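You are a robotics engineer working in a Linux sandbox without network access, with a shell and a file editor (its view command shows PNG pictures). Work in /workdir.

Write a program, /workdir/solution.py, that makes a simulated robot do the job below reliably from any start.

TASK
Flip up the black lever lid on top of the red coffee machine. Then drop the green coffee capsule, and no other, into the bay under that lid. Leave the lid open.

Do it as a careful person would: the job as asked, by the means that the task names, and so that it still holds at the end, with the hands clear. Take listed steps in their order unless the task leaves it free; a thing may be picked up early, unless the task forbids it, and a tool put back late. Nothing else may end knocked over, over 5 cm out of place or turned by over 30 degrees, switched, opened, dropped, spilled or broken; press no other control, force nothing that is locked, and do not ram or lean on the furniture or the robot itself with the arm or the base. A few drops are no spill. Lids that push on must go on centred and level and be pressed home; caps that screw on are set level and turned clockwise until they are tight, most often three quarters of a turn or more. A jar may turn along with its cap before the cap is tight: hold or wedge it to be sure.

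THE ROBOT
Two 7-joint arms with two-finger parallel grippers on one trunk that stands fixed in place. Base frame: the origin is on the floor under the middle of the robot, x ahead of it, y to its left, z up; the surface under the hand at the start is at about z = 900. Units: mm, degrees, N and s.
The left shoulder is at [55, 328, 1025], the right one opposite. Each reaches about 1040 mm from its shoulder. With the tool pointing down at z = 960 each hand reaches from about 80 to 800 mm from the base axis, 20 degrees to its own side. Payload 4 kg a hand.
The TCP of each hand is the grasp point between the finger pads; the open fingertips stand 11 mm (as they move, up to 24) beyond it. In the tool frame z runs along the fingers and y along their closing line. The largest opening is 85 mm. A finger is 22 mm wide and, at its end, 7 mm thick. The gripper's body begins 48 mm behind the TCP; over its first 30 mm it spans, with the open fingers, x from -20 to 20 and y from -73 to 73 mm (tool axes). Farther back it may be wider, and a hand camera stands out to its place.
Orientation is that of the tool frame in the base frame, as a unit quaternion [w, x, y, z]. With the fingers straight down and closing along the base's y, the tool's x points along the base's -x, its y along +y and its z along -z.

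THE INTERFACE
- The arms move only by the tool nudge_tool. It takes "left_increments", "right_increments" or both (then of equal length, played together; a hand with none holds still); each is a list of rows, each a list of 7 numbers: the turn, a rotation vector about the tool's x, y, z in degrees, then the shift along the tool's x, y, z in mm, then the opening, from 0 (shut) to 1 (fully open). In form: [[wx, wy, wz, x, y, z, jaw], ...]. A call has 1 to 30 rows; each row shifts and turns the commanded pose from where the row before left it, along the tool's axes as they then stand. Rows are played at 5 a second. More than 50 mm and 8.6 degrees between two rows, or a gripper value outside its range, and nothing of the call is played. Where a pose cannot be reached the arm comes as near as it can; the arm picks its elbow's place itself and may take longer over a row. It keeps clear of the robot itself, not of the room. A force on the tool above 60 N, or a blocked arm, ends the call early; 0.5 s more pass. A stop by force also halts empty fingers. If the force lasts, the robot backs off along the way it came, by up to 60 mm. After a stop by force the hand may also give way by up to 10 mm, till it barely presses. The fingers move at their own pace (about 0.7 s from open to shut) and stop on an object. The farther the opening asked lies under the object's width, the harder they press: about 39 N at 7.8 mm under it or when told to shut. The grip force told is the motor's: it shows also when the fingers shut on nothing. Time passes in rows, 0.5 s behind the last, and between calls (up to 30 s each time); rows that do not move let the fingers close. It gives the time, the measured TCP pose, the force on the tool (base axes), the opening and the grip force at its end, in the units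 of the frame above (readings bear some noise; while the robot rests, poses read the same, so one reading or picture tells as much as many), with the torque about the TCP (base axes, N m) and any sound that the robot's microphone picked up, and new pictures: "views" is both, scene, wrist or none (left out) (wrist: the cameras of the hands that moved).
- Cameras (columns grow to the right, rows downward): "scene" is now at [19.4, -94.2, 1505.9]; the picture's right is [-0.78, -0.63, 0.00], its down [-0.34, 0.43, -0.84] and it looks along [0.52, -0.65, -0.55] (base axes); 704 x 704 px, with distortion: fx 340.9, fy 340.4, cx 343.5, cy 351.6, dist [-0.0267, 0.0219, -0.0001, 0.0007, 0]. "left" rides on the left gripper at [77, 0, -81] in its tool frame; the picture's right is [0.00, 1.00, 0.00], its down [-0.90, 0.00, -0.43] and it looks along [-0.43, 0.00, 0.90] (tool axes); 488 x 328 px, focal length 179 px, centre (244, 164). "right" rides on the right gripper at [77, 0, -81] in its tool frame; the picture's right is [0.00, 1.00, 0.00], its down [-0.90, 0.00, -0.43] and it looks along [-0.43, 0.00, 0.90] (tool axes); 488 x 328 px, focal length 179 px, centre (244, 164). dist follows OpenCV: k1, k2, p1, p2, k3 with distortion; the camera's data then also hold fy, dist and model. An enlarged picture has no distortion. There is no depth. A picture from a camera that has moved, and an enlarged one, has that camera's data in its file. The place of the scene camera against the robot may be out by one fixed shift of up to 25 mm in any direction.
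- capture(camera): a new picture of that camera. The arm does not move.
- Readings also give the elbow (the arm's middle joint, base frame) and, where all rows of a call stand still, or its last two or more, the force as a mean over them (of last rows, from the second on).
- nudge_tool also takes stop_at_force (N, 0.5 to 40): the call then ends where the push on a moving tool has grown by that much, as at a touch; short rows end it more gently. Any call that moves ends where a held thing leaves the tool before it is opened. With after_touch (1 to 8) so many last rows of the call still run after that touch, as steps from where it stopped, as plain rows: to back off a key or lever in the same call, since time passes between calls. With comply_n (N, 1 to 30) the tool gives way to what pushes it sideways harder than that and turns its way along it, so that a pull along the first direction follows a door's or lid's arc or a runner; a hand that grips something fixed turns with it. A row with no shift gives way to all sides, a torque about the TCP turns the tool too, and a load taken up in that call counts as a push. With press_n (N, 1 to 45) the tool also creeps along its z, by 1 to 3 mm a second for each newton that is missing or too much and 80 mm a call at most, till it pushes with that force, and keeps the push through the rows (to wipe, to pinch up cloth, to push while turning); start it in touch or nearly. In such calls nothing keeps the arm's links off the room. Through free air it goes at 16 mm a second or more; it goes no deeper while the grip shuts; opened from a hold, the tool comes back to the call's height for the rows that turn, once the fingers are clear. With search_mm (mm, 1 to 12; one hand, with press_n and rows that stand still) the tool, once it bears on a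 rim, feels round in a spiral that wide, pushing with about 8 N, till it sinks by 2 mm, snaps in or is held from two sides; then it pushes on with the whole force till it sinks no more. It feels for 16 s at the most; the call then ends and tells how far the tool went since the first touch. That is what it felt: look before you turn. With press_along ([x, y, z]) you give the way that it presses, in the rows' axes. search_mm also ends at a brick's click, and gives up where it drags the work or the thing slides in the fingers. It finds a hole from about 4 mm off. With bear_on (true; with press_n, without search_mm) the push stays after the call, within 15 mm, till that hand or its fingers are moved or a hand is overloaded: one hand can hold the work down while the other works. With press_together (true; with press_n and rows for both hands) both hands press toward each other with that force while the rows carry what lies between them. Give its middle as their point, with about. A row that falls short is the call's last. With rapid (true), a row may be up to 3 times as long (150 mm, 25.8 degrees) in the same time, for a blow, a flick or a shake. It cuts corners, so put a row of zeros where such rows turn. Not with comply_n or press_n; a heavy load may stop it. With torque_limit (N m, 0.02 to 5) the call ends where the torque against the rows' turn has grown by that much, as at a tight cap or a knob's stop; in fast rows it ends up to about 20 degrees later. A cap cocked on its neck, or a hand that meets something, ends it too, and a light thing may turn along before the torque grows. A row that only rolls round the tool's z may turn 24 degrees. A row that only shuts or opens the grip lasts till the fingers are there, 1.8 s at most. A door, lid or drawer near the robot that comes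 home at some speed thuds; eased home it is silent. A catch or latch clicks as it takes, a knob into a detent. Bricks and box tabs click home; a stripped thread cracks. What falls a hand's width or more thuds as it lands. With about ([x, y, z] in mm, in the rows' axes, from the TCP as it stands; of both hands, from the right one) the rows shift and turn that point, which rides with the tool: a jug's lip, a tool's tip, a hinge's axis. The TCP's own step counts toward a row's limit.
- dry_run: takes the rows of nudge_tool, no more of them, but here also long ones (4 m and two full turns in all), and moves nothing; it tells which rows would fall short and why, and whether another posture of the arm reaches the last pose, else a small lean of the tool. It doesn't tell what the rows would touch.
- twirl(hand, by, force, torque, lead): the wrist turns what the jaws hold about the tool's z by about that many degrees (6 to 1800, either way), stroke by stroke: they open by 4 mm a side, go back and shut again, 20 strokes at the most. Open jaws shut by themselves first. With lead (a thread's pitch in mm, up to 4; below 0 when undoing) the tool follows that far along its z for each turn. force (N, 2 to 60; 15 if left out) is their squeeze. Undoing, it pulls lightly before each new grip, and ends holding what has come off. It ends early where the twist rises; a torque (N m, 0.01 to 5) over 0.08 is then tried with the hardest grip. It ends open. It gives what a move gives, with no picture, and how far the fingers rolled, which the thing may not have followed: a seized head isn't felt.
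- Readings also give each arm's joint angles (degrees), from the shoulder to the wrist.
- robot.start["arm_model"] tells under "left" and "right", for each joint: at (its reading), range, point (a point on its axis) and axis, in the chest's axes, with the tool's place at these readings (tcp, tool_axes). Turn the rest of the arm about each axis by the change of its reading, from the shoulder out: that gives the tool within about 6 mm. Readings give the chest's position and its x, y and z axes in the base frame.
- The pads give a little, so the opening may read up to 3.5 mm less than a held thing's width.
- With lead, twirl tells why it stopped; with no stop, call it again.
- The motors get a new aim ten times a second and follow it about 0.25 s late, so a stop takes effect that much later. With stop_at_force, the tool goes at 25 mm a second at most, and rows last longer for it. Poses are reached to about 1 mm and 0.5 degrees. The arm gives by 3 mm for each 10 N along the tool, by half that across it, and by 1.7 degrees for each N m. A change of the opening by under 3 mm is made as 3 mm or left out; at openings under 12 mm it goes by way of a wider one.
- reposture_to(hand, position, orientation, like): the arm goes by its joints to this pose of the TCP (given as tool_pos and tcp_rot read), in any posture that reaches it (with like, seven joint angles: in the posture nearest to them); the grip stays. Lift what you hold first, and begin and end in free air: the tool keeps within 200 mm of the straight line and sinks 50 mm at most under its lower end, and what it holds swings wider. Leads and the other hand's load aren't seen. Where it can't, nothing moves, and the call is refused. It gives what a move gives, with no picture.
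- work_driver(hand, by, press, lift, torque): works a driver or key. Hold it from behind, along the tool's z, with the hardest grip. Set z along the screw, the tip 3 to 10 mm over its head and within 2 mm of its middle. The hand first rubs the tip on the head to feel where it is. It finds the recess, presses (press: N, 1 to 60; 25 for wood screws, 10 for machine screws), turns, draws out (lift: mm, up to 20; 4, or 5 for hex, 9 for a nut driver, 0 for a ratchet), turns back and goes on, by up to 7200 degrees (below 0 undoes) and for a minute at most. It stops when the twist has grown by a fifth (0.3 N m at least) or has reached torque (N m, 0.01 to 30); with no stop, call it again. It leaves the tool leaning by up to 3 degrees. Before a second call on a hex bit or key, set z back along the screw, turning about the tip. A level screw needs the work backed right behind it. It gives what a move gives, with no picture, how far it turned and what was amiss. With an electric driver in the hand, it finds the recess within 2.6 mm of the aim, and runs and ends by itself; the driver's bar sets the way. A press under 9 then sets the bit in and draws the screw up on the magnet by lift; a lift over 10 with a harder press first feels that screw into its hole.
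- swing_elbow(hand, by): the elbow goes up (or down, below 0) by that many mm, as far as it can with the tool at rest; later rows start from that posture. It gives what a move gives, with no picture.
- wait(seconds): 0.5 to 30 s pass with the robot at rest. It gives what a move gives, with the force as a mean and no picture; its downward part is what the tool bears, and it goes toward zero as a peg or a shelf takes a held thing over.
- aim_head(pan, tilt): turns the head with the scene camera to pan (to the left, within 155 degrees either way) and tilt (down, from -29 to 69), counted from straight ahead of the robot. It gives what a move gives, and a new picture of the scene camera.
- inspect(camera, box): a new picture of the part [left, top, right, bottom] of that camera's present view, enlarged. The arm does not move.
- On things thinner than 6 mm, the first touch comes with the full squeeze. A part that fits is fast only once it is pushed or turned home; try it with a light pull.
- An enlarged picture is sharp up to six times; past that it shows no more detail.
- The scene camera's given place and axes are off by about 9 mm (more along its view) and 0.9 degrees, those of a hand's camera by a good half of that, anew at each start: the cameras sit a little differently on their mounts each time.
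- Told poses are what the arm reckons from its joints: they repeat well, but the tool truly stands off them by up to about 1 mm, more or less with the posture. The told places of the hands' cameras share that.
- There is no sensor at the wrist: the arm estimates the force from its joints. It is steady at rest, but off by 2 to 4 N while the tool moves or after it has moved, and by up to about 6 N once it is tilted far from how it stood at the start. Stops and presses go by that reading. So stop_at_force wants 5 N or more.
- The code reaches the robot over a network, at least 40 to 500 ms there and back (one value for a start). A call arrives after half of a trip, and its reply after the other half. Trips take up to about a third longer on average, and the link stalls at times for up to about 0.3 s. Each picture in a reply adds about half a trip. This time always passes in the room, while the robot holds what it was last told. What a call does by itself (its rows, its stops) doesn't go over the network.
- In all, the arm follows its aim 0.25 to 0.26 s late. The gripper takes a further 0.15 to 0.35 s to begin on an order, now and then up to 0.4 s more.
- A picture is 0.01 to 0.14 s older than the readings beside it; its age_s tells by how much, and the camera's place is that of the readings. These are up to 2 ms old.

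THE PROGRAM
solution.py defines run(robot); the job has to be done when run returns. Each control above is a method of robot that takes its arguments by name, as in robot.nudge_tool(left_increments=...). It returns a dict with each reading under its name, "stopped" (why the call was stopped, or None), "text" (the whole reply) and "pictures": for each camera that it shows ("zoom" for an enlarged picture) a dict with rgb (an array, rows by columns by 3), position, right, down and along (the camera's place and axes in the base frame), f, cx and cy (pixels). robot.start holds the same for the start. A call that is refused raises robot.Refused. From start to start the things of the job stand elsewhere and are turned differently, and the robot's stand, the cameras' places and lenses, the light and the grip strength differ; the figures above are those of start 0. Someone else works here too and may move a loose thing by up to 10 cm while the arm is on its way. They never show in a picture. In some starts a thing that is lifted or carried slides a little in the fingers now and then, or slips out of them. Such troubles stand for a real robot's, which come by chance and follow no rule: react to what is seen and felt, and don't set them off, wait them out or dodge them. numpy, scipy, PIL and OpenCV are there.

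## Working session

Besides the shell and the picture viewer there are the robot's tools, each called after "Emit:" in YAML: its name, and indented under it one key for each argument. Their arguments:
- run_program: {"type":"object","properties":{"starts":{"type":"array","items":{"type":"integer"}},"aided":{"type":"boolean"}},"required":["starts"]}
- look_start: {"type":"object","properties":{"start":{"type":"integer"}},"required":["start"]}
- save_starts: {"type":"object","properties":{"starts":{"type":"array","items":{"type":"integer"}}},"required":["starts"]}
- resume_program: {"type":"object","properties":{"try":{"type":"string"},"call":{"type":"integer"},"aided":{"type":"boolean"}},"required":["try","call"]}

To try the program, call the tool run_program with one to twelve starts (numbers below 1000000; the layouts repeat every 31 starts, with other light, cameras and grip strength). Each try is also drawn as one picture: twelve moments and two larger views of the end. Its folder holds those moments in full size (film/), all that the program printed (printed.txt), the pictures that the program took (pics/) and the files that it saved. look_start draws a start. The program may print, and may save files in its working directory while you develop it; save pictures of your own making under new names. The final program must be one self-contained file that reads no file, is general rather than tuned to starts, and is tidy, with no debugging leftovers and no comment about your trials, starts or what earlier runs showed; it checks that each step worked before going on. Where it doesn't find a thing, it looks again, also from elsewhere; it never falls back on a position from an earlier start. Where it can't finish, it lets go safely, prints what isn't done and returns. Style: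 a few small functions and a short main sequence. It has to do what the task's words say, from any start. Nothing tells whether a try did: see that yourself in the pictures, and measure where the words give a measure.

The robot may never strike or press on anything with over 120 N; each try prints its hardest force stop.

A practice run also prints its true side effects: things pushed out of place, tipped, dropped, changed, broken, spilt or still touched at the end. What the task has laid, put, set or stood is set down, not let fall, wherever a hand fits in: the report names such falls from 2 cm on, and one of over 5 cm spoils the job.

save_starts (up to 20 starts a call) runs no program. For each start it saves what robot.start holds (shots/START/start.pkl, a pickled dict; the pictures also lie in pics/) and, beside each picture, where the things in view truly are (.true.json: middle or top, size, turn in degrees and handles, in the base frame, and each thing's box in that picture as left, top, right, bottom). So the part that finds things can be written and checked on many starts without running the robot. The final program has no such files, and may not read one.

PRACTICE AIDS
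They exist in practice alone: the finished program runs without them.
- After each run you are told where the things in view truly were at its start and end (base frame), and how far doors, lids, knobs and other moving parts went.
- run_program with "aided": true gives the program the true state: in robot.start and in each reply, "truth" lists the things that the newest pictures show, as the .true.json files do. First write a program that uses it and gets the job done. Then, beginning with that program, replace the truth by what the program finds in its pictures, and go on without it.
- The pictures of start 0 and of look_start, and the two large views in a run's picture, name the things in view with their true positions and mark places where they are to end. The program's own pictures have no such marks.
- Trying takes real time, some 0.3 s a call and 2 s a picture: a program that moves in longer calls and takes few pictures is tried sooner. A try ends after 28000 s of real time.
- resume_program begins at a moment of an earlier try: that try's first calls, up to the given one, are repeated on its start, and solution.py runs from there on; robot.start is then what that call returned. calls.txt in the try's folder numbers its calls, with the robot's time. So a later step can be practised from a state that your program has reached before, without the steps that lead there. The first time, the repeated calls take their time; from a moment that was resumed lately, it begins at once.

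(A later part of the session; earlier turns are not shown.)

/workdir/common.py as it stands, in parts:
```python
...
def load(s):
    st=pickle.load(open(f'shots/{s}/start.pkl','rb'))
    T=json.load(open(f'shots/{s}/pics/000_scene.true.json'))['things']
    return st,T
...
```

Emit:
run_program:
  starts: [3,0,20]
  aided: true

```text
start 3: the program ran to its end; ended at 76 s after 43 calls; force stops 0; side effects: none; picture: runs/013_start3/film.png
truly, at the start (base frame, mm): capsule lid middle [948.0, -156.0, 1142.0], turned to -0.0 degrees (shut 0.0, open 95.0); coffee capsule middle [640.0, -408.0, 913.0], turned -145.0 degrees; coffee capsule middle [718.0, -490.0, 917.0], turned -44.0 degrees; back left hob knob middle [408.0, 352.0, 783.0], turned to 0.0 degrees (shut 0.0, open 270.0); coffee capsule middle [746.0, -461.0, 917.0], turned -44.0 degrees; front left hob knob middle [361.0, 397.0, 783.0], turned to 0.0 degrees (shut 0.0, open 270.0); capsule box middle [747.0, -489.0, 942.0], turned 46.0 degrees; oven function dial middle [303.0, 452.0, 785.0], turned to 0.0 degrees (shut 0.0, open 180.0); coffee capsule middle [747.0, -517.0, 917.0], turned -44.0 degrees; coffee capsule middle [775.0, -488.0, 917.0], turned -44.0 degrees; back right hob knob middle [560.0, 208.0, 783.0], turned to 0.0 degrees (shut 0.0, open 270.0); kitchen roll middle [783.0, -661.0, 1045.0], turned -44.0 degrees
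truly, at the end (base frame, mm): capsule lid middle [1015.0, -188.0, 1209.0], turned to 94.3 degrees (shut 0.0, open 95.0); coffee capsule middle [948.0, -162.0, 1151.0], turned -118.0 degrees; capsule bay top [968.0, -166.0, 1108.0], turned -116.0 degrees; coffee machine lungo key middle [1030.0, -240.0, 1110.0], slid to -0.0 (shut 0.0, open 3.0); coffee machine espresso key middle [1064.0, -168.0, 1110.0], slid to -0.0 (shut 0.0, open 3.0); capsule coffee machine middle [1043.0, -202.0, 1019.0], turned -116.0 degrees; coffee machine power key middle [1064.0, -256.0, 1110.0], slid to -0.0 (shut 0.0, open 3.0); back left hob knob middle [408.0, 352.0, 783.0], turned to 0.0 degrees (shut 0.0, open 270.0); front left hob knob middle [361.0, 397.0, 783.0], turned to 0.0 degrees (shut 0.0, open 270.0); oven function dial middle [303.0, 452.0, 785.0], turned to 0.0 degrees (shut 0.0, open 180.0); back right hob knob middle [560.0, 208.0, 783.0], turned to 0.0 degrees (shut 0.0, open 270.0)
truly, parts that move: capsule lid turns from 0 (shut) to 95 (open) degrees: -0 at the start, -0 to 94.3 on the way, 94.3 at the end; back left hob knob turns from 0 (shut) to 270 (open) degrees: 0 at the start, 0 to 0 on the way, 0 at the end; front left hob knob turns from 0 (shut) to 270 (open) degrees: 0 at the start, 0 to 0 on the way, 0 at the end; oven function dial turns from 0 (shut) to 180 (open) degrees: 0 at the start, 0 to 0 on the way, 0 at the end; back right hob knob turns from 0 (shut) to 270 (open) degrees: 0 at the start, 0 to 0 on the way, 0 at the end; coffee machine lungo key slides from 0 (shut) to 3 (open) mm: -0 at the start, -0 to -0 on the way, -0 at the end; coffee machine espresso key slides from 0 (shut) to 3 (open) mm: -0 at the start, -0 to -0 on the way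, -0 at the end; coffee machine power key slides from 0 (shut) to 3 (open) mm: -0 at the start, -0 to -0 on the way, -0 at the end
repo [ 43.3  37.   37.2  51.9   1.8  45.9 -28.7] [ 251.1 -159.1 1359.1] [ 0.5 -0.2  0.1] 7.4 None
repo [ -7.8  26.4 -15.   97.1  31.3 -24.1  19. ] [ 243.  -361.  1402.9] [ 0.2 -0.7 -0.5] 19.7 None
move err [ 1.  -0.9  5.4] q [ -5.8  42.4 -21.3  77.8  20.4 -18.3   8.2] t 27.3
pried [5.9] 45.6 ['chest axes: [[1.0, 0.0, 0.0001], [0.0, 1.0, 0.0], [-0.0001, 0.0, 1.0]]', 'head pan, tilt: [-23.9, 32.9]']
arc [94.3] [-11.   59.9 -53.2  32.6  31.   19.6  24.8] [-0.5  0.6  1.9]
open [94.3]
pick heading 0
repo [ 65.7  20.4  74.3 119.8  39.2   3.9 -65.3] [ 131.9 -194.9 1416.9] [-0.5 -0.2 -0.6] 45.3 None
cap moved [ 0.  0. 13.]
cap moved [ 0.  0. 13.]
grip 32.4 41.3 {'name': 'coffee capsule', 'centre': [640.0, -408.0, 914.0], 'size': [33.0, 31.0, 27.0], 'yaw': -145.0, 'tilt': 0, 'foot_top_z': [900.0, 927.0]}
lifted 32.4 {'name': 'coffee capsule', 'centre': [640.0, -409.0, 1043.0], 'size': [33.0, 31.0, 27.0], 'yaw': -145.0, 'tilt': 0, 'foot_top_z': [1030.0, 1057.0]}
repo [ 46.9  35.   38.9  55.9   3.3  44.6 -30.5] [ 231.9 -155.9 1367. ] [-0.4 -1.   0.8] 62.1 None
carried 32.4 {'name': 'coffee capsule', 'centre': [791.0, -91.0, 1194.0], 'size': [33.0, 31.0, 27.0], 'yaw': -125.0, 'tilt': 0, 'foot_top_z': [1180.0, 1207.0]}
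move err [-26.1   1.2   4.6] q [ 17.5  61.2  28.6   2.   -8.2  65.5 -21.5] t 67.4
above [   9.   42. 1166.]
move err [-20.8   1.6  18.7] q [ 17.5  61.8  29.1   2.2  -8.7  64.3 -21.7] t 69.3
down [   6.   47. 1160.]
done {'name': 'coffee capsule', 'centre': [948.0, -162.0, 1151.0], 'size': [33.0, 31.0, 27.0], 'yaw': -118.0, 'tilt': 4, 'foot_top_z': [1136.0, 1165.0]} [   5.   48. 1151.] [94.3]

start 0: the program crashed; ended at 33 s after 19 calls; force stops 0; side effects: none; picture: runs/013_start0/film.png
truly, at the start (base frame, mm): capsule lid middle [523.0, -720.0, 1142.0], turned to -0.0 degrees (shut 0.0, open 95.0); coffee capsule middle [138.0, -633.0, 913.0], turned 89.0 degrees; coffee capsule middle [173.0, -822.0, 917.0], turned -84.0 degrees; coffee capsule middle [133.0, -827.0, 917.0], turned -84.0 degrees; capsule box middle [155.0, -844.0, 942.0], turned 6.0 degrees; coffee capsule middle [177.0, -862.0, 917.0], turned -84.0 degrees; coffee capsule middle [137.0, -866.0, 917.0], turned -84.0 degrees; kitchen roll middle [71.0, -999.0, 1045.0], turned -84.0 degrees; beige pot middle [252.0, -1000.0, 1003.0], turned -84.0 degrees; oven function dial middle [423.0, 161.0, 785.0], turned to 0.0 degrees (shut 0.0, open 180.0); front left hob knob middle [432.0, 82.0, 783.0], turned to 0.0 degrees (shut 0.0, open 270.0); capsule coffee machine middle [567.0, -816.0, 1019.0], turned -156.0 degrees
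truly, at the end (base frame, mm): capsule lid middle [554.0, -788.0, 1209.0], turned to 95.0 degrees (shut 0.0, open 95.0); capsule bay top [532.0, -740.0, 1108.0], turned -156.0 degrees; coffee machine lungo key middle [532.0, -837.0, 1110.0], slid to -0.0 (shut 0.0, open 3.0); coffee machine espresso key middle [605.0, -804.0, 1110.0], slid to -0.0 (shut 0.0, open 3.0); coffee machine power key middle [548.0, -871.0, 1110.0], slid to -0.0 (shut 0.0, open 3.0); capsule coffee machine middle [567.0, -816.0, 1019.0], turned -156.0 degrees; oven function dial middle [423.0, 161.0, 785.0], turned to 0.0 degrees (shut 0.0, open 180.0); water tank middle [620.0, -935.0, 1015.0], turned -84.0 degrees; wooden spoon middle [852.0, -788.0, 1049.0], turned -35.0 degrees; serving spoon middle [871.0, -753.0, 1049.0], turned -114.0 degrees; front left hob knob middle [432.0, 82.0, 783.0], turned to 0.0 degrees (shut 0.0, open 270.0)
truly, parts that move: capsule lid turns from 0 (shut) to 95 (open) degrees: -0 at the start, -0 to 95 on the way, 95 at the end; oven function dial turns from 0 (shut) to 180 (open) degrees: 0 at the start, 0 to 0 on the way, 0 at the end; front left hob knob turns from 0 (shut) to 270 (open) degrees: 0 at the start, 0 to 0 on the way, 0 at the end; coffee machine lungo key slides from 0 (shut) to 3 (open) mm: -0 at the start, -0 to -0 on the way, -0 at the end; coffee machine espresso key slides from 0 (shut) to 3 (open) mm: -0 at the start, -0 to -0 on the way, -0 at the end; coffee machine power key slides from 0 (shut) to 3 (open) mm: -0 at the start, -0 to -0 on the way, -0 at the end
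repo [-38.6 -11.9 -15.4 109.4  30.4  33.7 -41.9] [ -12.9 -279.  1436. ] [0.1 0.4 0.4] 4.2 None
repo [ 21.4 -39.7  69.2 135.3  55.3 -13.4  24.9] [-182.2 -434.9 1352. ] [0.3 0.5 0. ] 14.6 None
move err [ 0.4 -0.3  5.7] q [ 54.8 -34.   97.4 129.8  31.3 -27.1  22.5] t 21.2
pried [5.7] 46.0 ['chest axes: [[1.0, 0.0, 0.0001], [0.0, 1.0, -0.0002], [-0.0001, 0.0002, 1.0]]', 'head pan, tilt: [-51.3, 33.1]']
arc [95.0] [ 63.2 -43.5  92.1 100.7  35.1   1.6  20.3] [-1.4  1.9  1.8]
open [95.0]
Traceback (most recent call last):
  File "solution.py", line 53, in run
    try: job(robot,LOG)
         ~~~^^^^^^^^^^^
  File "solution.py", line 98, in job
    c=np.array(cap()['centre']);c[2]=900
               ~~~~~^^^^^^^^^^
TypeError: 'NoneType' object is not subscriptable

start 20: the program crashed; ended at 60 s after 32 calls; force stops 0; side effects: coffee capsule is still touched; picture: runs/013_start20/film.png
truly, at the start (base frame, mm): capsule lid middle [169.0, 887.0, 1142.0], turned to -0.0 degrees (shut 0.0, open 95.0); coffee capsule middle [577.0, 535.0, 913.0], turned -49.0 degrees; capsule bay top [177.0, 907.0, 1108.0], turned -23.0 degrees; capsule coffee machine middle [209.0, 984.0, 1019.0], turned -23.0 degrees; oven temperature dial middle [-83.0, 587.0, 785.0], turned to 0.0 degrees (shut 0.0, open 300.0); coffee machine power key middle [262.0, 1008.0, 1110.0], slid to -0.0 (shut 0.0, open 3.0); front right hob knob middle [-132.0, 530.0, 783.0], turned to 0.0 degrees (shut 0.0, open 270.0)
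truly, at the end (base frame, mm): capsule lid middle [197.0, 956.0, 1209.0], turned to 95.0 degrees (shut 0.0, open 95.0); coffee capsule middle [599.0, 604.0, 1043.0], turned -41.0 degrees; kitchen roll middle [682.0, 749.0, 1045.0], turned 49.0 degrees; coffee capsule middle [513.0, 678.0, 917.0], turned 49.0 degrees; coffee capsule middle [539.0, 708.0, 917.0], turned 49.0 degrees; capsule box middle [510.0, 707.0, 942.0], turned 139.0 degrees; coffee capsule middle [482.0, 704.0, 917.0], turned 49.0 degrees; coffee capsule middle [508.0, 734.0, 917.0], turned 49.0 degrees; beige pot middle [558.0, 881.0, 1003.0], turned 49.0 degrees; dish cloth middle [977.0, 537.0, 916.0], its own corners [[959.0, 486.0, 902.0], [977.0, 558.0, 902.0], [996.0, 622.0, 924.0], [1061.0, 546.0, 901.0]], 23% lying open; capsule coffee machine plug middle [511.0, 1026.0, 1020.0], turned -41.0 degrees
truly, parts that move: capsule lid turns from 0 (shut) to 95 (open) degrees: -0 at the start, -0 to 95 on the way, 95 at the end; oven temperature dial turns from 0 (shut) to 300 (open) degrees: 0 at the start, 0 to 0 on the way, 0 at the end; coffee machine power key slides from 0 (shut) to 3 (open) mm: -0 at the start, -0 to -0 on the way, -0 at the end; front right hob knob turns from 0 (shut) to 270 (open) degrees: 0 at the start, 0 to 0 on the way, 0 at the end; coffee machine lungo key slides from 0 (shut) to 3 (open) mm: -0 at the start, -0 to -0 on the way, -0 at the end; coffee machine espresso key slides from 0 (shut) to 3 (open) mm: -0 at the start, -0 to -0 on the way, -0 at the end
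repo [-91.5 -21.   -2.  115.3 -18.5  32.8  21.6] [  59.   179.2 1417.9] [-0.4 -0.1  0.3] 6.5 None
repo [-35.   10.5 -13.5 120.6 -96.2 -85.8  10.5] [ 117.8  377.  1439. ] [-0.   0.1  0.3] 18.8 None
move err [0.3 0.7 5.1] q [-44.9  16.3  -3.  121.1 -81.6 -70.5  30.6] t 25.9
pried [6.0] 45.6 ['chest axes: [[1.0, 0.0, 0.0], [0.0, 1.0, 0.0001], [0.0, -0.0001, 1.0]]', 'head pan, tilt: [55.4, 31.2]']
arc [95.0] [-48.3  21.4   0.5  92.6 -89.8 -62.2  56.9] [-0.3 -5.6  0.3]
open [95.0]
pick heading 0
repo [ 56.1  36.8  74.6 104.6  20.5  35.2 -76.5] [ 212.1  122.1 1357.8] [-0.2 -0.4 -0.5] 51.0 None
cap moved [ 0.  0. 13.]
cap moved [16. 55. 13.]
grip 31.2 40.9 {'name': 'coffee capsule', 'centre': [601.0, 604.0, 914.0], 'size': [33.0, 31.0, 27.0], 'yaw': -41.0, 'tilt': 0, 'foot_top_z': [900.0, 927.0]}
lifted 31.2 {'name': 'coffee capsule', 'centre': [599.0, 604.0, 1043.0], 'size': [33.0, 31.0, 27.0], 'yaw': -41.0, 'tilt': 0, 'foot_top_z': [1029.0, 1057.0]}
Traceback (most recent call last):
  File "solution.py", line 53, in run
    try: job(robot,LOG)
         ~~~^^^^^^^^^^^
  File "solution.py", line 112, in job
    repo(M(10,-130,1215),Rv);rec('carried');print('carried',a.read('opening'),cap())
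    ~~~~^^^^^^^^^^^^^^^^^^^^
  File "solution.py", line 68, in repo
    a.last=robot.reposture_to(hand=side,position=list(map(float,p)),orientation=list(map(float,np.roll(Rot.from_matrix(Rt).as_quat(),1))),like=[sg*b,30,0,80,0,0,0])
           ~~~~~~~~~~~~~~~~~~^^^^^^^^^^^^^^^^^^^^^^^^^^^^^^^^^^^^^^^^^^^^^^^^^^^^^^^^^^^^^^^^^^^^^^^^^^^^^^^^^^^^^^^^^^^^^^^^^^^^^^^^^^^^^^^^^^^^^^^^^^^^^^^^^^^^^^^
Refused: it found no way there; nothing moved
```

```bash
cd /workdir; ls; ls runs; cat dev_base.py; cat exp.py
```

```text
c0.png
c1.png
c2.png
c3.png
common.py
dev_base.py
exp.py
log.sh
m.png
m0.png
m1.png
m2.png
mont.py
ovl.py
pics
runs
shots
solution.py
start0
t1.py
tab.py
vis0.py
002_start1
004_start0
004_start14
005_start14
006_start14
007_start14
008_start14
009_start14
010_start0
010_start25
011_start14
012_start14
013_start0
013_start20
013_start3
import numpy as np, cv2, pickle
from scipy.spatial.transform import Rotation as Rot
UP=np.array([0,0,1.])
def tool_axes(heading,tilt):
    h,t=np.radians([heading,tilt])
    ahead=np.array([np.cos(h),np.sin(h),0])
    z=ahead*np.sin(t)-UP*np.cos(t); x=ahead*np.cos(t)+UP*np.sin(t)
    return np.column_stack([x,np.cross(z,x),z])
class Arm:
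    def __init__(s,robot,side):
        s.robot,s.side,s.last=robot,side,robot.start
        s.jaw=1.0
    def read(s,k): return np.array(s.last[f'{s.side}_{k}'],float)
    @property
    def pos(s): return s.read('tool_pos')
    @property
    def rot(s): return Rot.from_quat(np.roll(s.read('tcp_rot'),-1)).as_matrix()
    def rows(s,path,step=30,turn=6):
        p,R=s.pos,s.rot;rows=[]
        for p1,R1 in path:
            w=Rot.from_matrix(R.T@R1).as_rotvec()
            n=int(max(1,np.ceil(np.linalg.norm(p1-p)/step),np.ceil(np.degrees(np.linalg.norm(w))/turn)))
            d=(p1-p)/n;dR=Rot.from_rotvec(w/n).as_matrix()
            for _ in range(n):
                rows.append([*map(float,np.degrees(w/n)),*map(float,R.T@d),s.jaw]);R=R@dR
            p=p1
        return rows
    def play(s,rows,**kw):
        for i in range(0,len(rows),30):
            s.last=s.robot.nudge_tool(**{f'{s.side}_increments':rows[i:i+30]},**kw)
            if s.last['stopped']: print('STOP',s.last['stopped']);return False
        return True
    def move(s,p,R=None,step=30,turn=6,**kw):
        R=s.rot if R is None else R
        ok=s.play(s.rows([(np.array(p,float),R)],step,turn),**kw)
        if not ok or np.linalg.norm(s.pos-p)>2.5: print('move err',np.round(s.pos-p,1),'q',s.read('joint angles'),'t',s.last['time_s'])
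        return ok
    def grip(s,mm):
        s.jaw=mm/85;s.play([[0]*6+[s.jaw]]*3)
def truth_frame(T):
    lid=[t for t in T if t['name']=='capsule lid'][0]
    h=np.array(lid['handles'][0]);p=np.array(lid['pivot'])
    d=(p-h);d[2]=0;d/=np.linalg.norm(d)
    a=np.array(lid['axis']);a/=np.linalg.norm(a);d2=np.array([a[1],-a[0],0])
    d=d+d2;d/=np.linalg.norm(d)
    R=np.array([[d[1],-d[0],0],d,[0,0,1]]).T
    o=(h+p-113*d)/2;o[2]=0
    return R,o,np.degrees(np.arctan2(d[1],d[0]))
from scipy.optimize import brentq
def ext(g): return 24-57+np.sqrt(57**2-(g/2-6.5)**2)
def run(robot):
    LOG=[]
    try: job(robot,LOG)
    finally: pickle.dump(LOG,open('log.pkl','wb'))
def job(robot,LOG):
    R,o,hd=truth_frame(robot.start['truth'])
    M=lambda x,y,z:o+R@np.array([x,y,z],float)
    side='right' if o[1]<0 else 'left';sg=1 if side=='right' else -1
    a=Arm(robot,side);S=np.array([55,-328*sg,1025.])
    def rec(tag,box=None,cam=None):
        cam=cam or side
        r=robot.inspect(camera=cam,box=box) if box else robot.capture(camera=cam)
        p=r['pictures']['zoom' if box else cam]
        LOG.append(dict(tag=tag,pic=p,pos=a.pos,rot=a.rot,g=float(a.read('opening')),truth=r['truth']));return r
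    def repo(p,Rt):
        w=p-310*Rt[:,2]-S
        b=np.degrees(np.arctan2(*(p-S)[[1,0]]))
        a.last=robot.reposture_to(hand=side,position=list(map(float,p)),orientation=list(map(float,np.roll(Rot.from_matrix(Rt).as_quat(),1))),like=[sg*b,30,0,80,0,0,0])
        print('repo',a.read('joint angles'),a.read('elbow'),(a.pos-p).round(1),a.last['time_s'],a.last['stopped'])
    def lid(): return [t['now'] for t in a.last['truth'] if t['name']=='capsule lid']
    def cap():
        c=[t for t in a.last['truth'] if t['name']=='coffee capsule' and not(915<t['centre'][2]<920)]
        return c[0] if c else None
    d=M(0,67,0)-S;skew=np.clip(np.degrees(np.arctan2(d[1],d[0]))-hd,-20,20)
    Rv=tool_axes(hd+skew,55)
    repo(M(10,-110,1215),Rv)
    rec('stand');rec('fing',[122,164,366,328])
    a.move(M(5,-45,1205),Rv);rec('look');rec('lookz',[92,10,396,214])
    g=45;a.grip(g);a.move(M(10,-110,1215),Rv);rec('fing45',[122,164,366,328])
    A=np.array([11,-g/2,ext(g)]);B=np.array([-11,g/2,ext(g)])
    Rr=lambda r:tool_axes(hd+45,80)@Rot.from_euler('z',r,degrees=True).as_matrix()
    r=brentq(lambda r:(Rr(r)@(B-A))[2]-11,-60,0);Rl=Rr(r)
    d=(Rl@(B-A))@R;xa=38-d[0]
    P=M(xa,-1,1132)-Rl@A;back=Rl[:,2]*[1,1,0]
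    repo(P-110*back+40*UP,Rl)
    a.move(P-45*back,Rl);rec('prepry')
    a.move(P,Rl,step=10,stop_at_force=8)
    R1=Rr(r+27)
    a.move(P,R1,turn=3);print('pried',lid(),a.read('opening'),a.last['text'].split('\n')[-2:]);rec('pried')
    path=[]
    for th0 in range(10,95,12):
        rr=np.interp(th0,[10,30,95],[114,106,100]);th=np.radians(min(th0,93))
        path.append((M(xa,113-rr*np.cos(th),1141+rr*np.sin(th))-R1@A,R1))
    a.play(a.rows(path,step=12),stop_at_force=9);print('arc',lid(),a.read('joint angles'),a.read('ft_force'))
    a.move(a.pos-110*back)
    a.jaw=65/85
    a.move(M(10,-60,1215),Rv);rec('open');print('open',lid())
    c=np.array(cap()['centre']);c[2]=900
    for off in (0,-15,15,-30,30,-45,45,-60,60,-75,75):
        Rp=tool_axes(hd+off,55);low=Rp@np.array([-11,0,23.5]);ahead=Rp[:,2]*[1,1,0]/np.sin(np.radians(55))
        G=c+7*ahead+13*UP-low
        if np.linalg.norm(G-(310+50)*Rp[:,2]-S)>290: break
    print('pick heading',off)
    a.move(M(30,-130,1215),Rv)
    repo(G+130*UP-30*ahead,Rp);rec('hover')
    print('cap moved',np.array(cap()['centre'])-c);c=np.array(cap()['centre']);c[2]=900;G=c+7*ahead+13*UP-low
    a.move(G-45*Rp[:,2]+10*UP,Rp);rec('pregrasp')
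    print('cap moved',np.array(cap()['centre'])-c);c=np.array(cap()['centre']);c[2]=900;G=c+7*ahead+13*UP-low
    a.move(G,Rp,step=15);rec('grasp')
    a.grip(0);a.grip(0);print('grip',a.read('opening'),a.read('grasp_force'),cap());rec('gripped')
    a.move(G+130*UP,Rp);rec('lifted');print('lifted',a.read('opening'),cap())
    repo(M(10,-130,1215),Rv);rec('carried');print('carried',a.read('opening'),cap())
    low=Rv@np.array([-11,0,23.5]);ahead=Rv[:,2]*[1,1,0]/np.sin(np.radians(55))
    Dp=M(0,67,1140.5)+7*ahead-low
    a.move(Dp+35*UP-60*ahead,Rv);rec('near');rec('nearz',[122,70,366,234])
    a.move(Dp+20*UP,Rv);rec('above');print('above',((cap()['centre']-o)@R).round(0))
    a.move(Dp,Rv,step=10,stop_at_force=8);print('down',((cap()['centre']-o)@R).round(0))
    a.grip(40);a.move(Dp+45*UP-40*ahead,Rv);rec('done');print('done',cap(),((cap()['centre']-o)@R).round(0),lid())
    a.move(M(10,-130,1215),Rv)
```

```bash
cd /workdir; cat common.py; cat vis0.py; cat t1.py; cat ovl.py mont.py log.sh tab.py
```

```text
import json,pickle,numpy as np,cv2
def load(s):
    st=pickle.load(open(f'shots/{s}/start.pkl','rb'))
    T=json.load(open(f'shots/{s}/pics/000_scene.true.json'))['things']
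    return st,T
def mframe(T):
    "origin at handle on the floor level z=0; x = right seen from front, y = into machine"
    lid=[t for t in T if t['name']=='capsule lid'][0]
    h=np.array(lid['handles'][0]);p=np.array(lid['pivot'])
    d=(p-h);d[2]=0;d/=np.linalg.norm(d)
    a=np.array(lid['axis']);a/=np.linalg.norm(a);d2=np.array([a[1],-a[0],0])
    d=d+d2;d/=np.linalg.norm(d)
    R=np.array([[d[1],-d[0],0],d,[0,0,1]]).T
    o=(h+p-113*d)/2;o[2]=0
    return R,o
def pic(path):
    j=json.load(open(path.replace('.png','.json')))
    for k in('position','right','down','along','dist'):
        if k in j:j[k]=np.array(j[k],float)
    j['rgb']=cv2.imread(path)[:,:,::-1].copy()
    return j
def ray(p,u,v):
    K=np.array([[p['f'],0,p['cx']],[0,p.get('fy',p['f']),p['cy']],[0,0,1]])
    x,y=cv2.undistortPoints(np.array([[[u,v]]],float),K,np.array(p.get('dist',[0]*5),float))[0,0]
    d=p['right']*x+p['down']*y+p['along'];return d/np.linalg.norm(d)
def onz(p,u,v,z):
    d=ray(p,u,v);return p['position']+d*(z-p['position'][2])/d[2]
def tri(os_,ds):
    A=sum(np.eye(3)-np.outer(d,d) for d in ds);b=sum((np.eye(3)-np.outer(d,d))@o for o,d in zip(os_,ds))
    return np.linalg.solve(A,b)
import numpy as np, cv2, itertools
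from scipy.optimize import least_squares, minimize
from scipy.ndimage import map_coordinates
from scipy.spatial.transform import Rotation as Rot
AROUND,BLACK,RED,BRIGHT,OTHER=range(5)
COLOURS=np.array([[150,140,120],[40,40,40],[180,25,25],[220,220,220],[0,0,0]],float)
def block(xs,ys,zs,r=0.0):
    ways=np.array([w for w in itertools.product(range(3),repeat=3) if any(w)],float)
    ways/=np.linalg.norm(ways,axis=1,keepdims=True)
    lo,hi=np.array([xs,ys,zs],float).T
    mid,half=(lo+hi)/2,abs(hi-lo)/2-r
    return np.vstack([mid+np.array(s)*(half+r*ways) for s in itertools.product((-1,1),repeat=3)])
def disc(x,y,r,zs):
    a=np.linspace(0,2*np.pi,24,endpoint=False)
    return np.array([[x+r*np.cos(t),y+r*np.sin(t),z] for t in a for z in zs])
def project(p,P):
    d=np.atleast_2d(P)-p['position'];z=np.maximum(d@p['along'],1.0)
    x,y=d@p['right']/z,d@p['down']/z
    k1,k2=p.get('dist',(0,0))[:2];r=np.minimum(x*x+y*y,3);g=1+k1*r+k2*r*r
    return np.column_stack([p['cx']+p['f']*x*g,p['cy']+p.get('fy',p['f'])*y*g])-HALF
HALF=0.5
def paint(pic,parts):
    lab=np.zeros(pic['rgb'].shape[:2],np.uint8);hulls=[]
    for i,(kind,P) in enumerate(parts):
        uv=project(pic,P).clip(-4000,4000)
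        h=cv2.convexHull(uv.astype(np.float32),returnPoints=False)[:,0]
        cv2.fillConvexPoly(lab,np.round(uv[h]*16).astype(np.int32),i+1,shift=4);hulls.append((h,uv[h]))
    return lab,hulls
def sample(img,uv,order=1):
    return map_coordinates(img,[uv[...,1],uv[...,0]],order=order,mode='nearest')
def outline(pic,parts):
    lab,hulls=paint(pic,parts);kinds=np.array([AROUND]+[k for k,_ in parts]);H,W=lab.shape
    out=[]
    for i,((kind,P),(h,uv)) in enumerate(zip(parts,hulls)):
        if kind==OTHER: continue
        side=np.roll(uv,-1,0)-uv;L=np.linalg.norm(side,axis=1)+1e-9;cum=np.r_[0,np.cumsum(L)]
        s=np.arange(0,cum[-1],3.0);j=np.searchsorted(cum,s,'right')-1;t=(s-cum[j])/L[j]
        a,b=h[j],np.roll(h,-1)[j]
        at=project(pic,P[a]*(1-t[:,None])+P[b]*t[:,None]);n=side[j][:,::-1]*[1,-1]/L[j,None]
        inner,outer=sample(lab,at-2*n,0),sample(lab,at+3*n,0)
        ok=(inner==i+1)&(outer<=i)&(kinds[outer]!=kind)&(kinds[outer]!=OTHER)&(at>4).all(1)&(at<[W-5,H-5]).all(1)
        c=COLOURS[kinds[outer]]-COLOURS[kind];c/=np.linalg.norm(c,axis=1,keepdims=True)+1e-9
        out.append((np.full(ok.sum(),i),a[ok],b[ok],t[ok],at[ok],n[ok],c[ok]))
    return [np.concatenate(x) for x in zip(*out)]
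def find_edges(pic,at,n,c,reach):
    img=cv2.GaussianBlur(pic['rgb'].astype(np.float32),(0,0),0.8)
    s=np.arange(-reach-1,reach+1.01,0.5);uv=at[:,None]+s[None,:,None]*n[:,None]
    prof=sum(sample(img[...,k],uv)*c[:,k,None] for k in range(3))
    g=prof[:,2:]-prof[:,:-2];s=s[1:-1]
    k=np.argmax((g*np.exp(-0.5*(s/(reach*1.0))**2))[:,1:-1],1)+1;r=np.arange(len(k))
    for _ in range(2): k=np.clip(k+np.where(g[r,k+1]>g[r,k],1,np.where(g[r,k-1]>g[r,k],-1,0)),1,len(s)-2)
    g0,g1,g2=g[r,k-1],g[r,k],g[r,k+1]
    off=s[k]+0.25*((g0-g2)/np.minimum(g0-2*g1+g2,-1e-6)).clip(-2,2)
    return at+off[:,None]*n,g1>3
D0=dict(bw=62,by0=62,by1=215,bz=208,br=16,kx=40,ky=157,ky2=193,kr=9,kz=214,sw=21,sy=203,sz=236,cw=52,cy0=6,cy1=132,cz0=152,cz1=238,cr=8,
 tw=50,ty0=-32,tz=24,tr=6,fw=46,hw=30,hy0=-11,hy1=12,hz0=239,hz1=247,hr=2.5,lw=20)
def machine_parts(lid=0,**kw):
    d={**D0,**kw};g=type('D',(),d)
    turn=Rot.from_euler('x',-lid,degrees=True).as_matrix();H=np.array([0,113,241.])
    sw=lambda P:(P-H)@turn.T+H
    return [(OTHER,disc(0,280,50,(0,230))),
     (RED,block((-g.bw,g.bw),(g.by0,g.by1),(0,g.bz),g.br)),
     (BRIGHT,disc(g.kx,g.ky2,g.kr,(g.bz,g.kz))),(BRIGHT,disc(g.kx,g.ky,g.kr,(g.bz,g.kz))),(BRIGHT,disc(-g.kx,g.ky,g.kr,(g.bz,g.kz))),
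     (BLACK,block((-g.sw,g.sw),(110,g.sy),(g.bz-2,g.sz),2)),
     (BLACK,block((-g.fw,g.fw),(g.by0-1,g.by0),(10,g.bz-10))),
     (BLACK,block((-g.tw,g.tw),(g.ty0,g.by0),(0,g.tz),g.tr)),
     (BLACK,block((-g.cw,g.cw),(g.cy0,g.cy1),(g.bz-g.cr,g.cz1),g.cr)),
     (BLACK,block((-g.cw,g.cw),(g.cy0,g.by0+g.cr),(g.cz0,g.cz1),g.cr)),
     (BLACK,sw(block((-g.lw,g.lw),(10,115),(238,245),2))),
     (BRIGHT,sw(block((-g.hw,g.hw),(g.hy0,g.hy1),(g.hz0,g.hz1),g.hr)))]
def ext(g): return 24-57+np.sqrt(57**2-(g/2-6.5)**2)
F0=dict(e=0,x1=11,x0=-11,th=7,r=1.0,gap=0)
def finger_parts(gp,**kw):
    g=type('D',(),{**F0,**kw});tip=ext(gp)+g.e;h=gp/2+g.gap
    P=[]
    for s in(-1,1):
        P+=[(OTHER,block((-9,9),(s*(h+4),s*(h+20)),(tip-60,tip-3))),(BLACK,block((g.x0,g.x1),(s*h,s*(h+g.th)),(tip-37,tip),g.r)),(OTHER,block((-16,16),(s*(h-8),s*(h+20)),(tip-70,tip-33)))]
    return P
def draw(pic,parts,k=2):
    _,_,_,_,at,n,c=outline(pic,parts)
    im=cv2.resize((255*(pic['rgb'][...,::-1]/255.)**0.7).astype(np.uint8),None,fx=k,fy=k,interpolation=cv2.INTER_CUBIC)
    for p in at: cv2.circle(im,tuple(np.round(((p+0.5)*k-0.5)*16).astype(int)),14,(0,255,0),-1,cv2.LINE_AA,4)
    return im
from vis0 import *
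from common import pic,load,mframe
np.set_printoptions(precision=2,suppress=True)
MP=np.array([77,0,-81.]);
def toolof(p):
    a=np.arctan2(.4305,.9026);C=np.array([[0,1,0],[-np.cos(a),0,-np.sin(a)],[-np.sin(a),0,np.cos(a)]]).T
    R=np.column_stack([p['right'],p['down'],p['along']])@C.T
    return R,p['position']-R@MP
def fit(views,x0,sig,reaches=(12,6,3,3)):
    x=np.array(x0,float)
    for reach in reaches:
        obs=[]
        for p,fn in views:
            i,a,b,t,at,n,c=outline(p,fn(x));e,ok=find_edges(p,at,n,c,reach)
            off=np.r_[0,np.cumsum([len(P) for _,P in fn(x)])]
            obs.append(((off[i]+a)[ok],(off[i]+b)[ok],t[ok,None],e[ok],n[ok]))
        def res(x):
            r=[]
            for (p,fn),(a,b,t,e,n) in zip(views,obs):
                P=np.vstack([q for _,q in fn(x)]);r.append(((project(p,P[a]*(1-t)+P[b]*t)-e)*n).sum(1))
            return np.concatenate(r+[(x-x0)/sig*0.3])
        s=least_squares(res,x,loss='cauchy',f_scale=reach/6,diff_step=None);x=s.x
    return x,np.mean(abs(s.fun)<1)
if __name__=='__main__':
    ims=[]
    for n,g in(('003',85.1),('005',40)):
        p=pic(f'runs/006_start14/pics/{n}_zoom.png');R,o=toolof(p)
        fn=lambda x:[(k,(P-x)@R.T+o) for k,P in finger_parts(g)]
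        x,q=fit([(p,fn)],np.zeros(3),np.full(3,5.),(20,10,5,3));print(x,q)
        ims.append(draw(p,fn(x)))
    cv2.imwrite('m.png',np.vstack(ims))
from common import *
import sys
def proj(p,P):
    d=np.atleast_2d(P)-p['position'];z=d@p['along']
    x,y=d@p['right']/z,d@p['down']/z
    if 'dist' in p:
        k1,k2,p1,p2,k3=p['dist'];r=x*x+y*y;g=1+k1*r+k2*r*r
        x,y=x*g+2*p1*x*y+p2*(r+2*x*x),y*g+p1*(r+2*y*y)+2*p2*x*y
    return np.c_[p['cx']+p['f']*x,p['cy']+p.get('fy',p['f'])*y]
def crop(path,box,k,out):
    im=cv2.imread(path);x0,y0,x1,y1=box
    c=cv2.resize(im[y0:y1,x0:x1],None,fx=k,fy=k,interpolation=cv2.INTER_CUBIC)
    c=(255*(c/255.)**0.7).astype(np.uint8)
    for x in range((x0+19)//20*20,x1,20):
        X=int((x-x0)*k);cv2.line(c,(X,0),(X,10),(0,255,0),1);cv2.putText(c,str(x),(X-12,22),0,0.4,(0,255,0))
    for y in range((y0+19)//20*20,y1,20):
        Y=int((y-y0)*k);cv2.line(c,(0,Y),(10,Y),(0,255,0),1);cv2.putText(c,str(y),(12,Y+4),0,0.4,(0,255,0))
    cv2.imwrite(out,c)
import sys,glob
from PIL import Image
out,cols,w=sys.argv[1],int(sys.argv[2]),int(sys.argv[3]);f=sys.argv[4:]
ims=[Image.open(x).convert('RGB') for x in f]
ims=[i.resize((w,int(i.size[1]*w/i.size[0])),Image.LANCZOS) for i in ims]
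h=max(i.size[1] for i in ims)
im=Image.new('RGB',(cols*w,h*((len(f)+cols-1)//cols)))
for i,x in enumerate(ims): im.paste(x,(i%cols*w,i//cols*h))
im.save(out)
#!/bin/bash
cat $(ls -d runs/*_start$1 | tail -1)/printed.txt
import json,pickle,numpy as np
for s in range(31):
    T=json.load(open(f'shots/{s}/pics/000_scene.true.json'))['things']
    st=pickle.load(open(f'shots/{s}/start.pkl','rb'))
    o=f'{s:2d} '
    for t in T:
        if t['name']=='capsule lid': o+=f"lid h{t['handles'][0]} piv{t['pivot']} ax{np.degrees(np.arctan2(t['axis'][1],t['axis'][0])):.0f} "
        if t['name']=='capsule coffee machine': o+=f"M{t['centre'][:2]} {t['yaw']} "
        if t['name']=='coffee capsule' and t['foot_top_z'][0]<903: o+=f"cap{t['centre']} t{t['tilt']} "
        if t['name']=='capsule box': o+=f"box{t['centre'][:2]} {t['yaw']} "
    print(o, st['right_tool_pos'], st['left_tool_pos'], st['head pan, tilt'])
names=set()
for s in range(31):
    for t in json.load(open(f'shots/{s}/pics/000_scene.true.json'))['things']: names.add(t['name'])
print(names)
```

```bash
cd /workdir; cat > lg.py <<'E'
import pickle,sys,cv2,numpy as np
def montage(L,out,cols=4,k=1.0):
    ims=[]
    for e in L:
        im=e['pic']['rgb'][...,::-1].copy()
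        im=cv2.resize(im,(int(488*k),int(328*k)))
        cv2.putText(im,e['tag'],(5,18),0,0.6,(0,255,255),2);ims.append(im)
    while len(ims)%cols: ims.append(ims[0]*0)
    cv2.imwrite(out,np.vstack([np.hstack(ims[i:i+cols]) for i in range(0,len(ims),cols)]))
if __name__=='__main__':
    L=pickle.load(open(sys.argv[1]+'/log.pkl','rb'));montage(L,'m.png')
E
python lg.py runs/013_start0; cat runs/013_start0/printed.txt | cut -c1-250; cat runs/013_start3/printed.txt | cut -c1-250
```

```text
repo [-38.6 -11.9 -15.4 109.4  30.4  33.7 -41.9] [ -12.9 -279.  1436. ] [0.1 0.4 0.4] 4.2 None
repo [ 21.4 -39.7  69.2 135.3  55.3 -13.4  24.9] [-182.2 -434.9 1352. ] [0.3 0.5 0. ] 14.6 None
move err [ 0.4 -0.3  5.7] q [ 54.8 -34.   97.4 129.8  31.3 -27.1  22.5] t 21.2
pried [5.7] 46.0 ['chest axes: [[1.0, 0.0, 0.0001], [0.0, 1.0, -0.0002], [-0.0001, 0.0002, 1.0]]', 'head pan, tilt: [-51.3, 33.1]']
arc [95.0] [ 63.2 -43.5  92.1 100.7  35.1   1.6  20.3] [-1.4  1.9  1.8]
open [95.0]
Traceback (most recent call last):
  File "solution.py", line 53, in run
    try: job(robot,LOG)
         ~~~^^^^^^^^^^^
  File "solution.py", line 98, in job
    c=np.array(cap()['centre']);c[2]=900
               ~~~~~^^^^^^^^^^
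TypeError: 'NoneType' object is not subscriptable
repo [ 43.3  37.   37.2  51.9   1.8  45.9 -28.7] [ 251.1 -159.1 1359.1] [ 0.5 -0.2  0.1] 7.4 None
repo [ -7.8  26.4 -15.   97.1  31.3 -24.1  19. ] [ 243.  -361.  1402.9] [ 0.2 -0.7 -0.5] 19.7 None
move err [ 1.  -0.9  5.4] q [ -5.8  42.4 -21.3  77.8  20.4 -18.3   8.2] t 27.3
pried [5.9] 45.6 ['chest axes: [[1.0, 0.0, 0.0001], [0.0, 1.0, 0.0], [-0.0001, 0.0, 1.0]]', 'head pan, tilt: [-23.9, 32.9]']
arc [94.3] [-11.   59.9 -53.2  32.6  31.   19.6  24.8] [-0.5  0.6  1.9]
open [94.3]
pick heading 0
repo [ 65.7  20.4  74.3 119.8  39.2   3.9 -65.3] [ 131.9 -194.9 1416.9] [-0.5 -0.2 -0.6] 45.3 None
cap moved [ 0.  0. 13.]
cap moved [ 0.  0. 13.]
grip 32.4 41.3 {'name': 'coffee capsule', 'centre': [640.0, -408.0, 914.0], 'size': [33.0, 31.0, 27.0], 'yaw': -145.0, 'tilt': 0, 'foot_top_z': [900.0, 927.0]}
lifted 32.4 {'name': 'coffee capsule', 'centre': [640.0, -409.0, 1043.0], 'size': [33.0, 31.0, 27.0], 'yaw': -145.0, 'tilt': 0, 'foot_top_z': [1030.0, 1057.0]}
repo [ 46.9  35.   38.9  55.9   3.3  44.6 -30.5] [ 231.9 -155.9 1367. ] [-0.4 -1.   0.8] 62.1 None
carried 32.4 {'name': 'coffee capsule', 'centre': [791.0, -91.0, 1194.0], 'size': [33.0, 31.0, 27.0], 'yaw': -125.0, 'tilt': 0, 'foot_top_z': [1180.0, 1207.0]}
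move err [-26.1   1.2   4.6] q [ 17.5  61.2  28.6   2.   -8.2  65.5 -21.5] t 67.4
above [   9.   42. 1166.]
move err [-20.8   1.6  18.7] q [ 17.5  61.8  29.1   2.2  -8.7  64.3 -21.7] t 69.3
down [   6.   47. 1160.]
done {'name': 'coffee capsule', 'centre': [948.0, -162.0, 1151.0], 'size': [33.0, 31.0, 27.0], 'yaw': -118.0, 'tilt': 4, 'foot_top_z': [1136.0, 1165.0]} [   5.   48. 1151.] [94.3]
```

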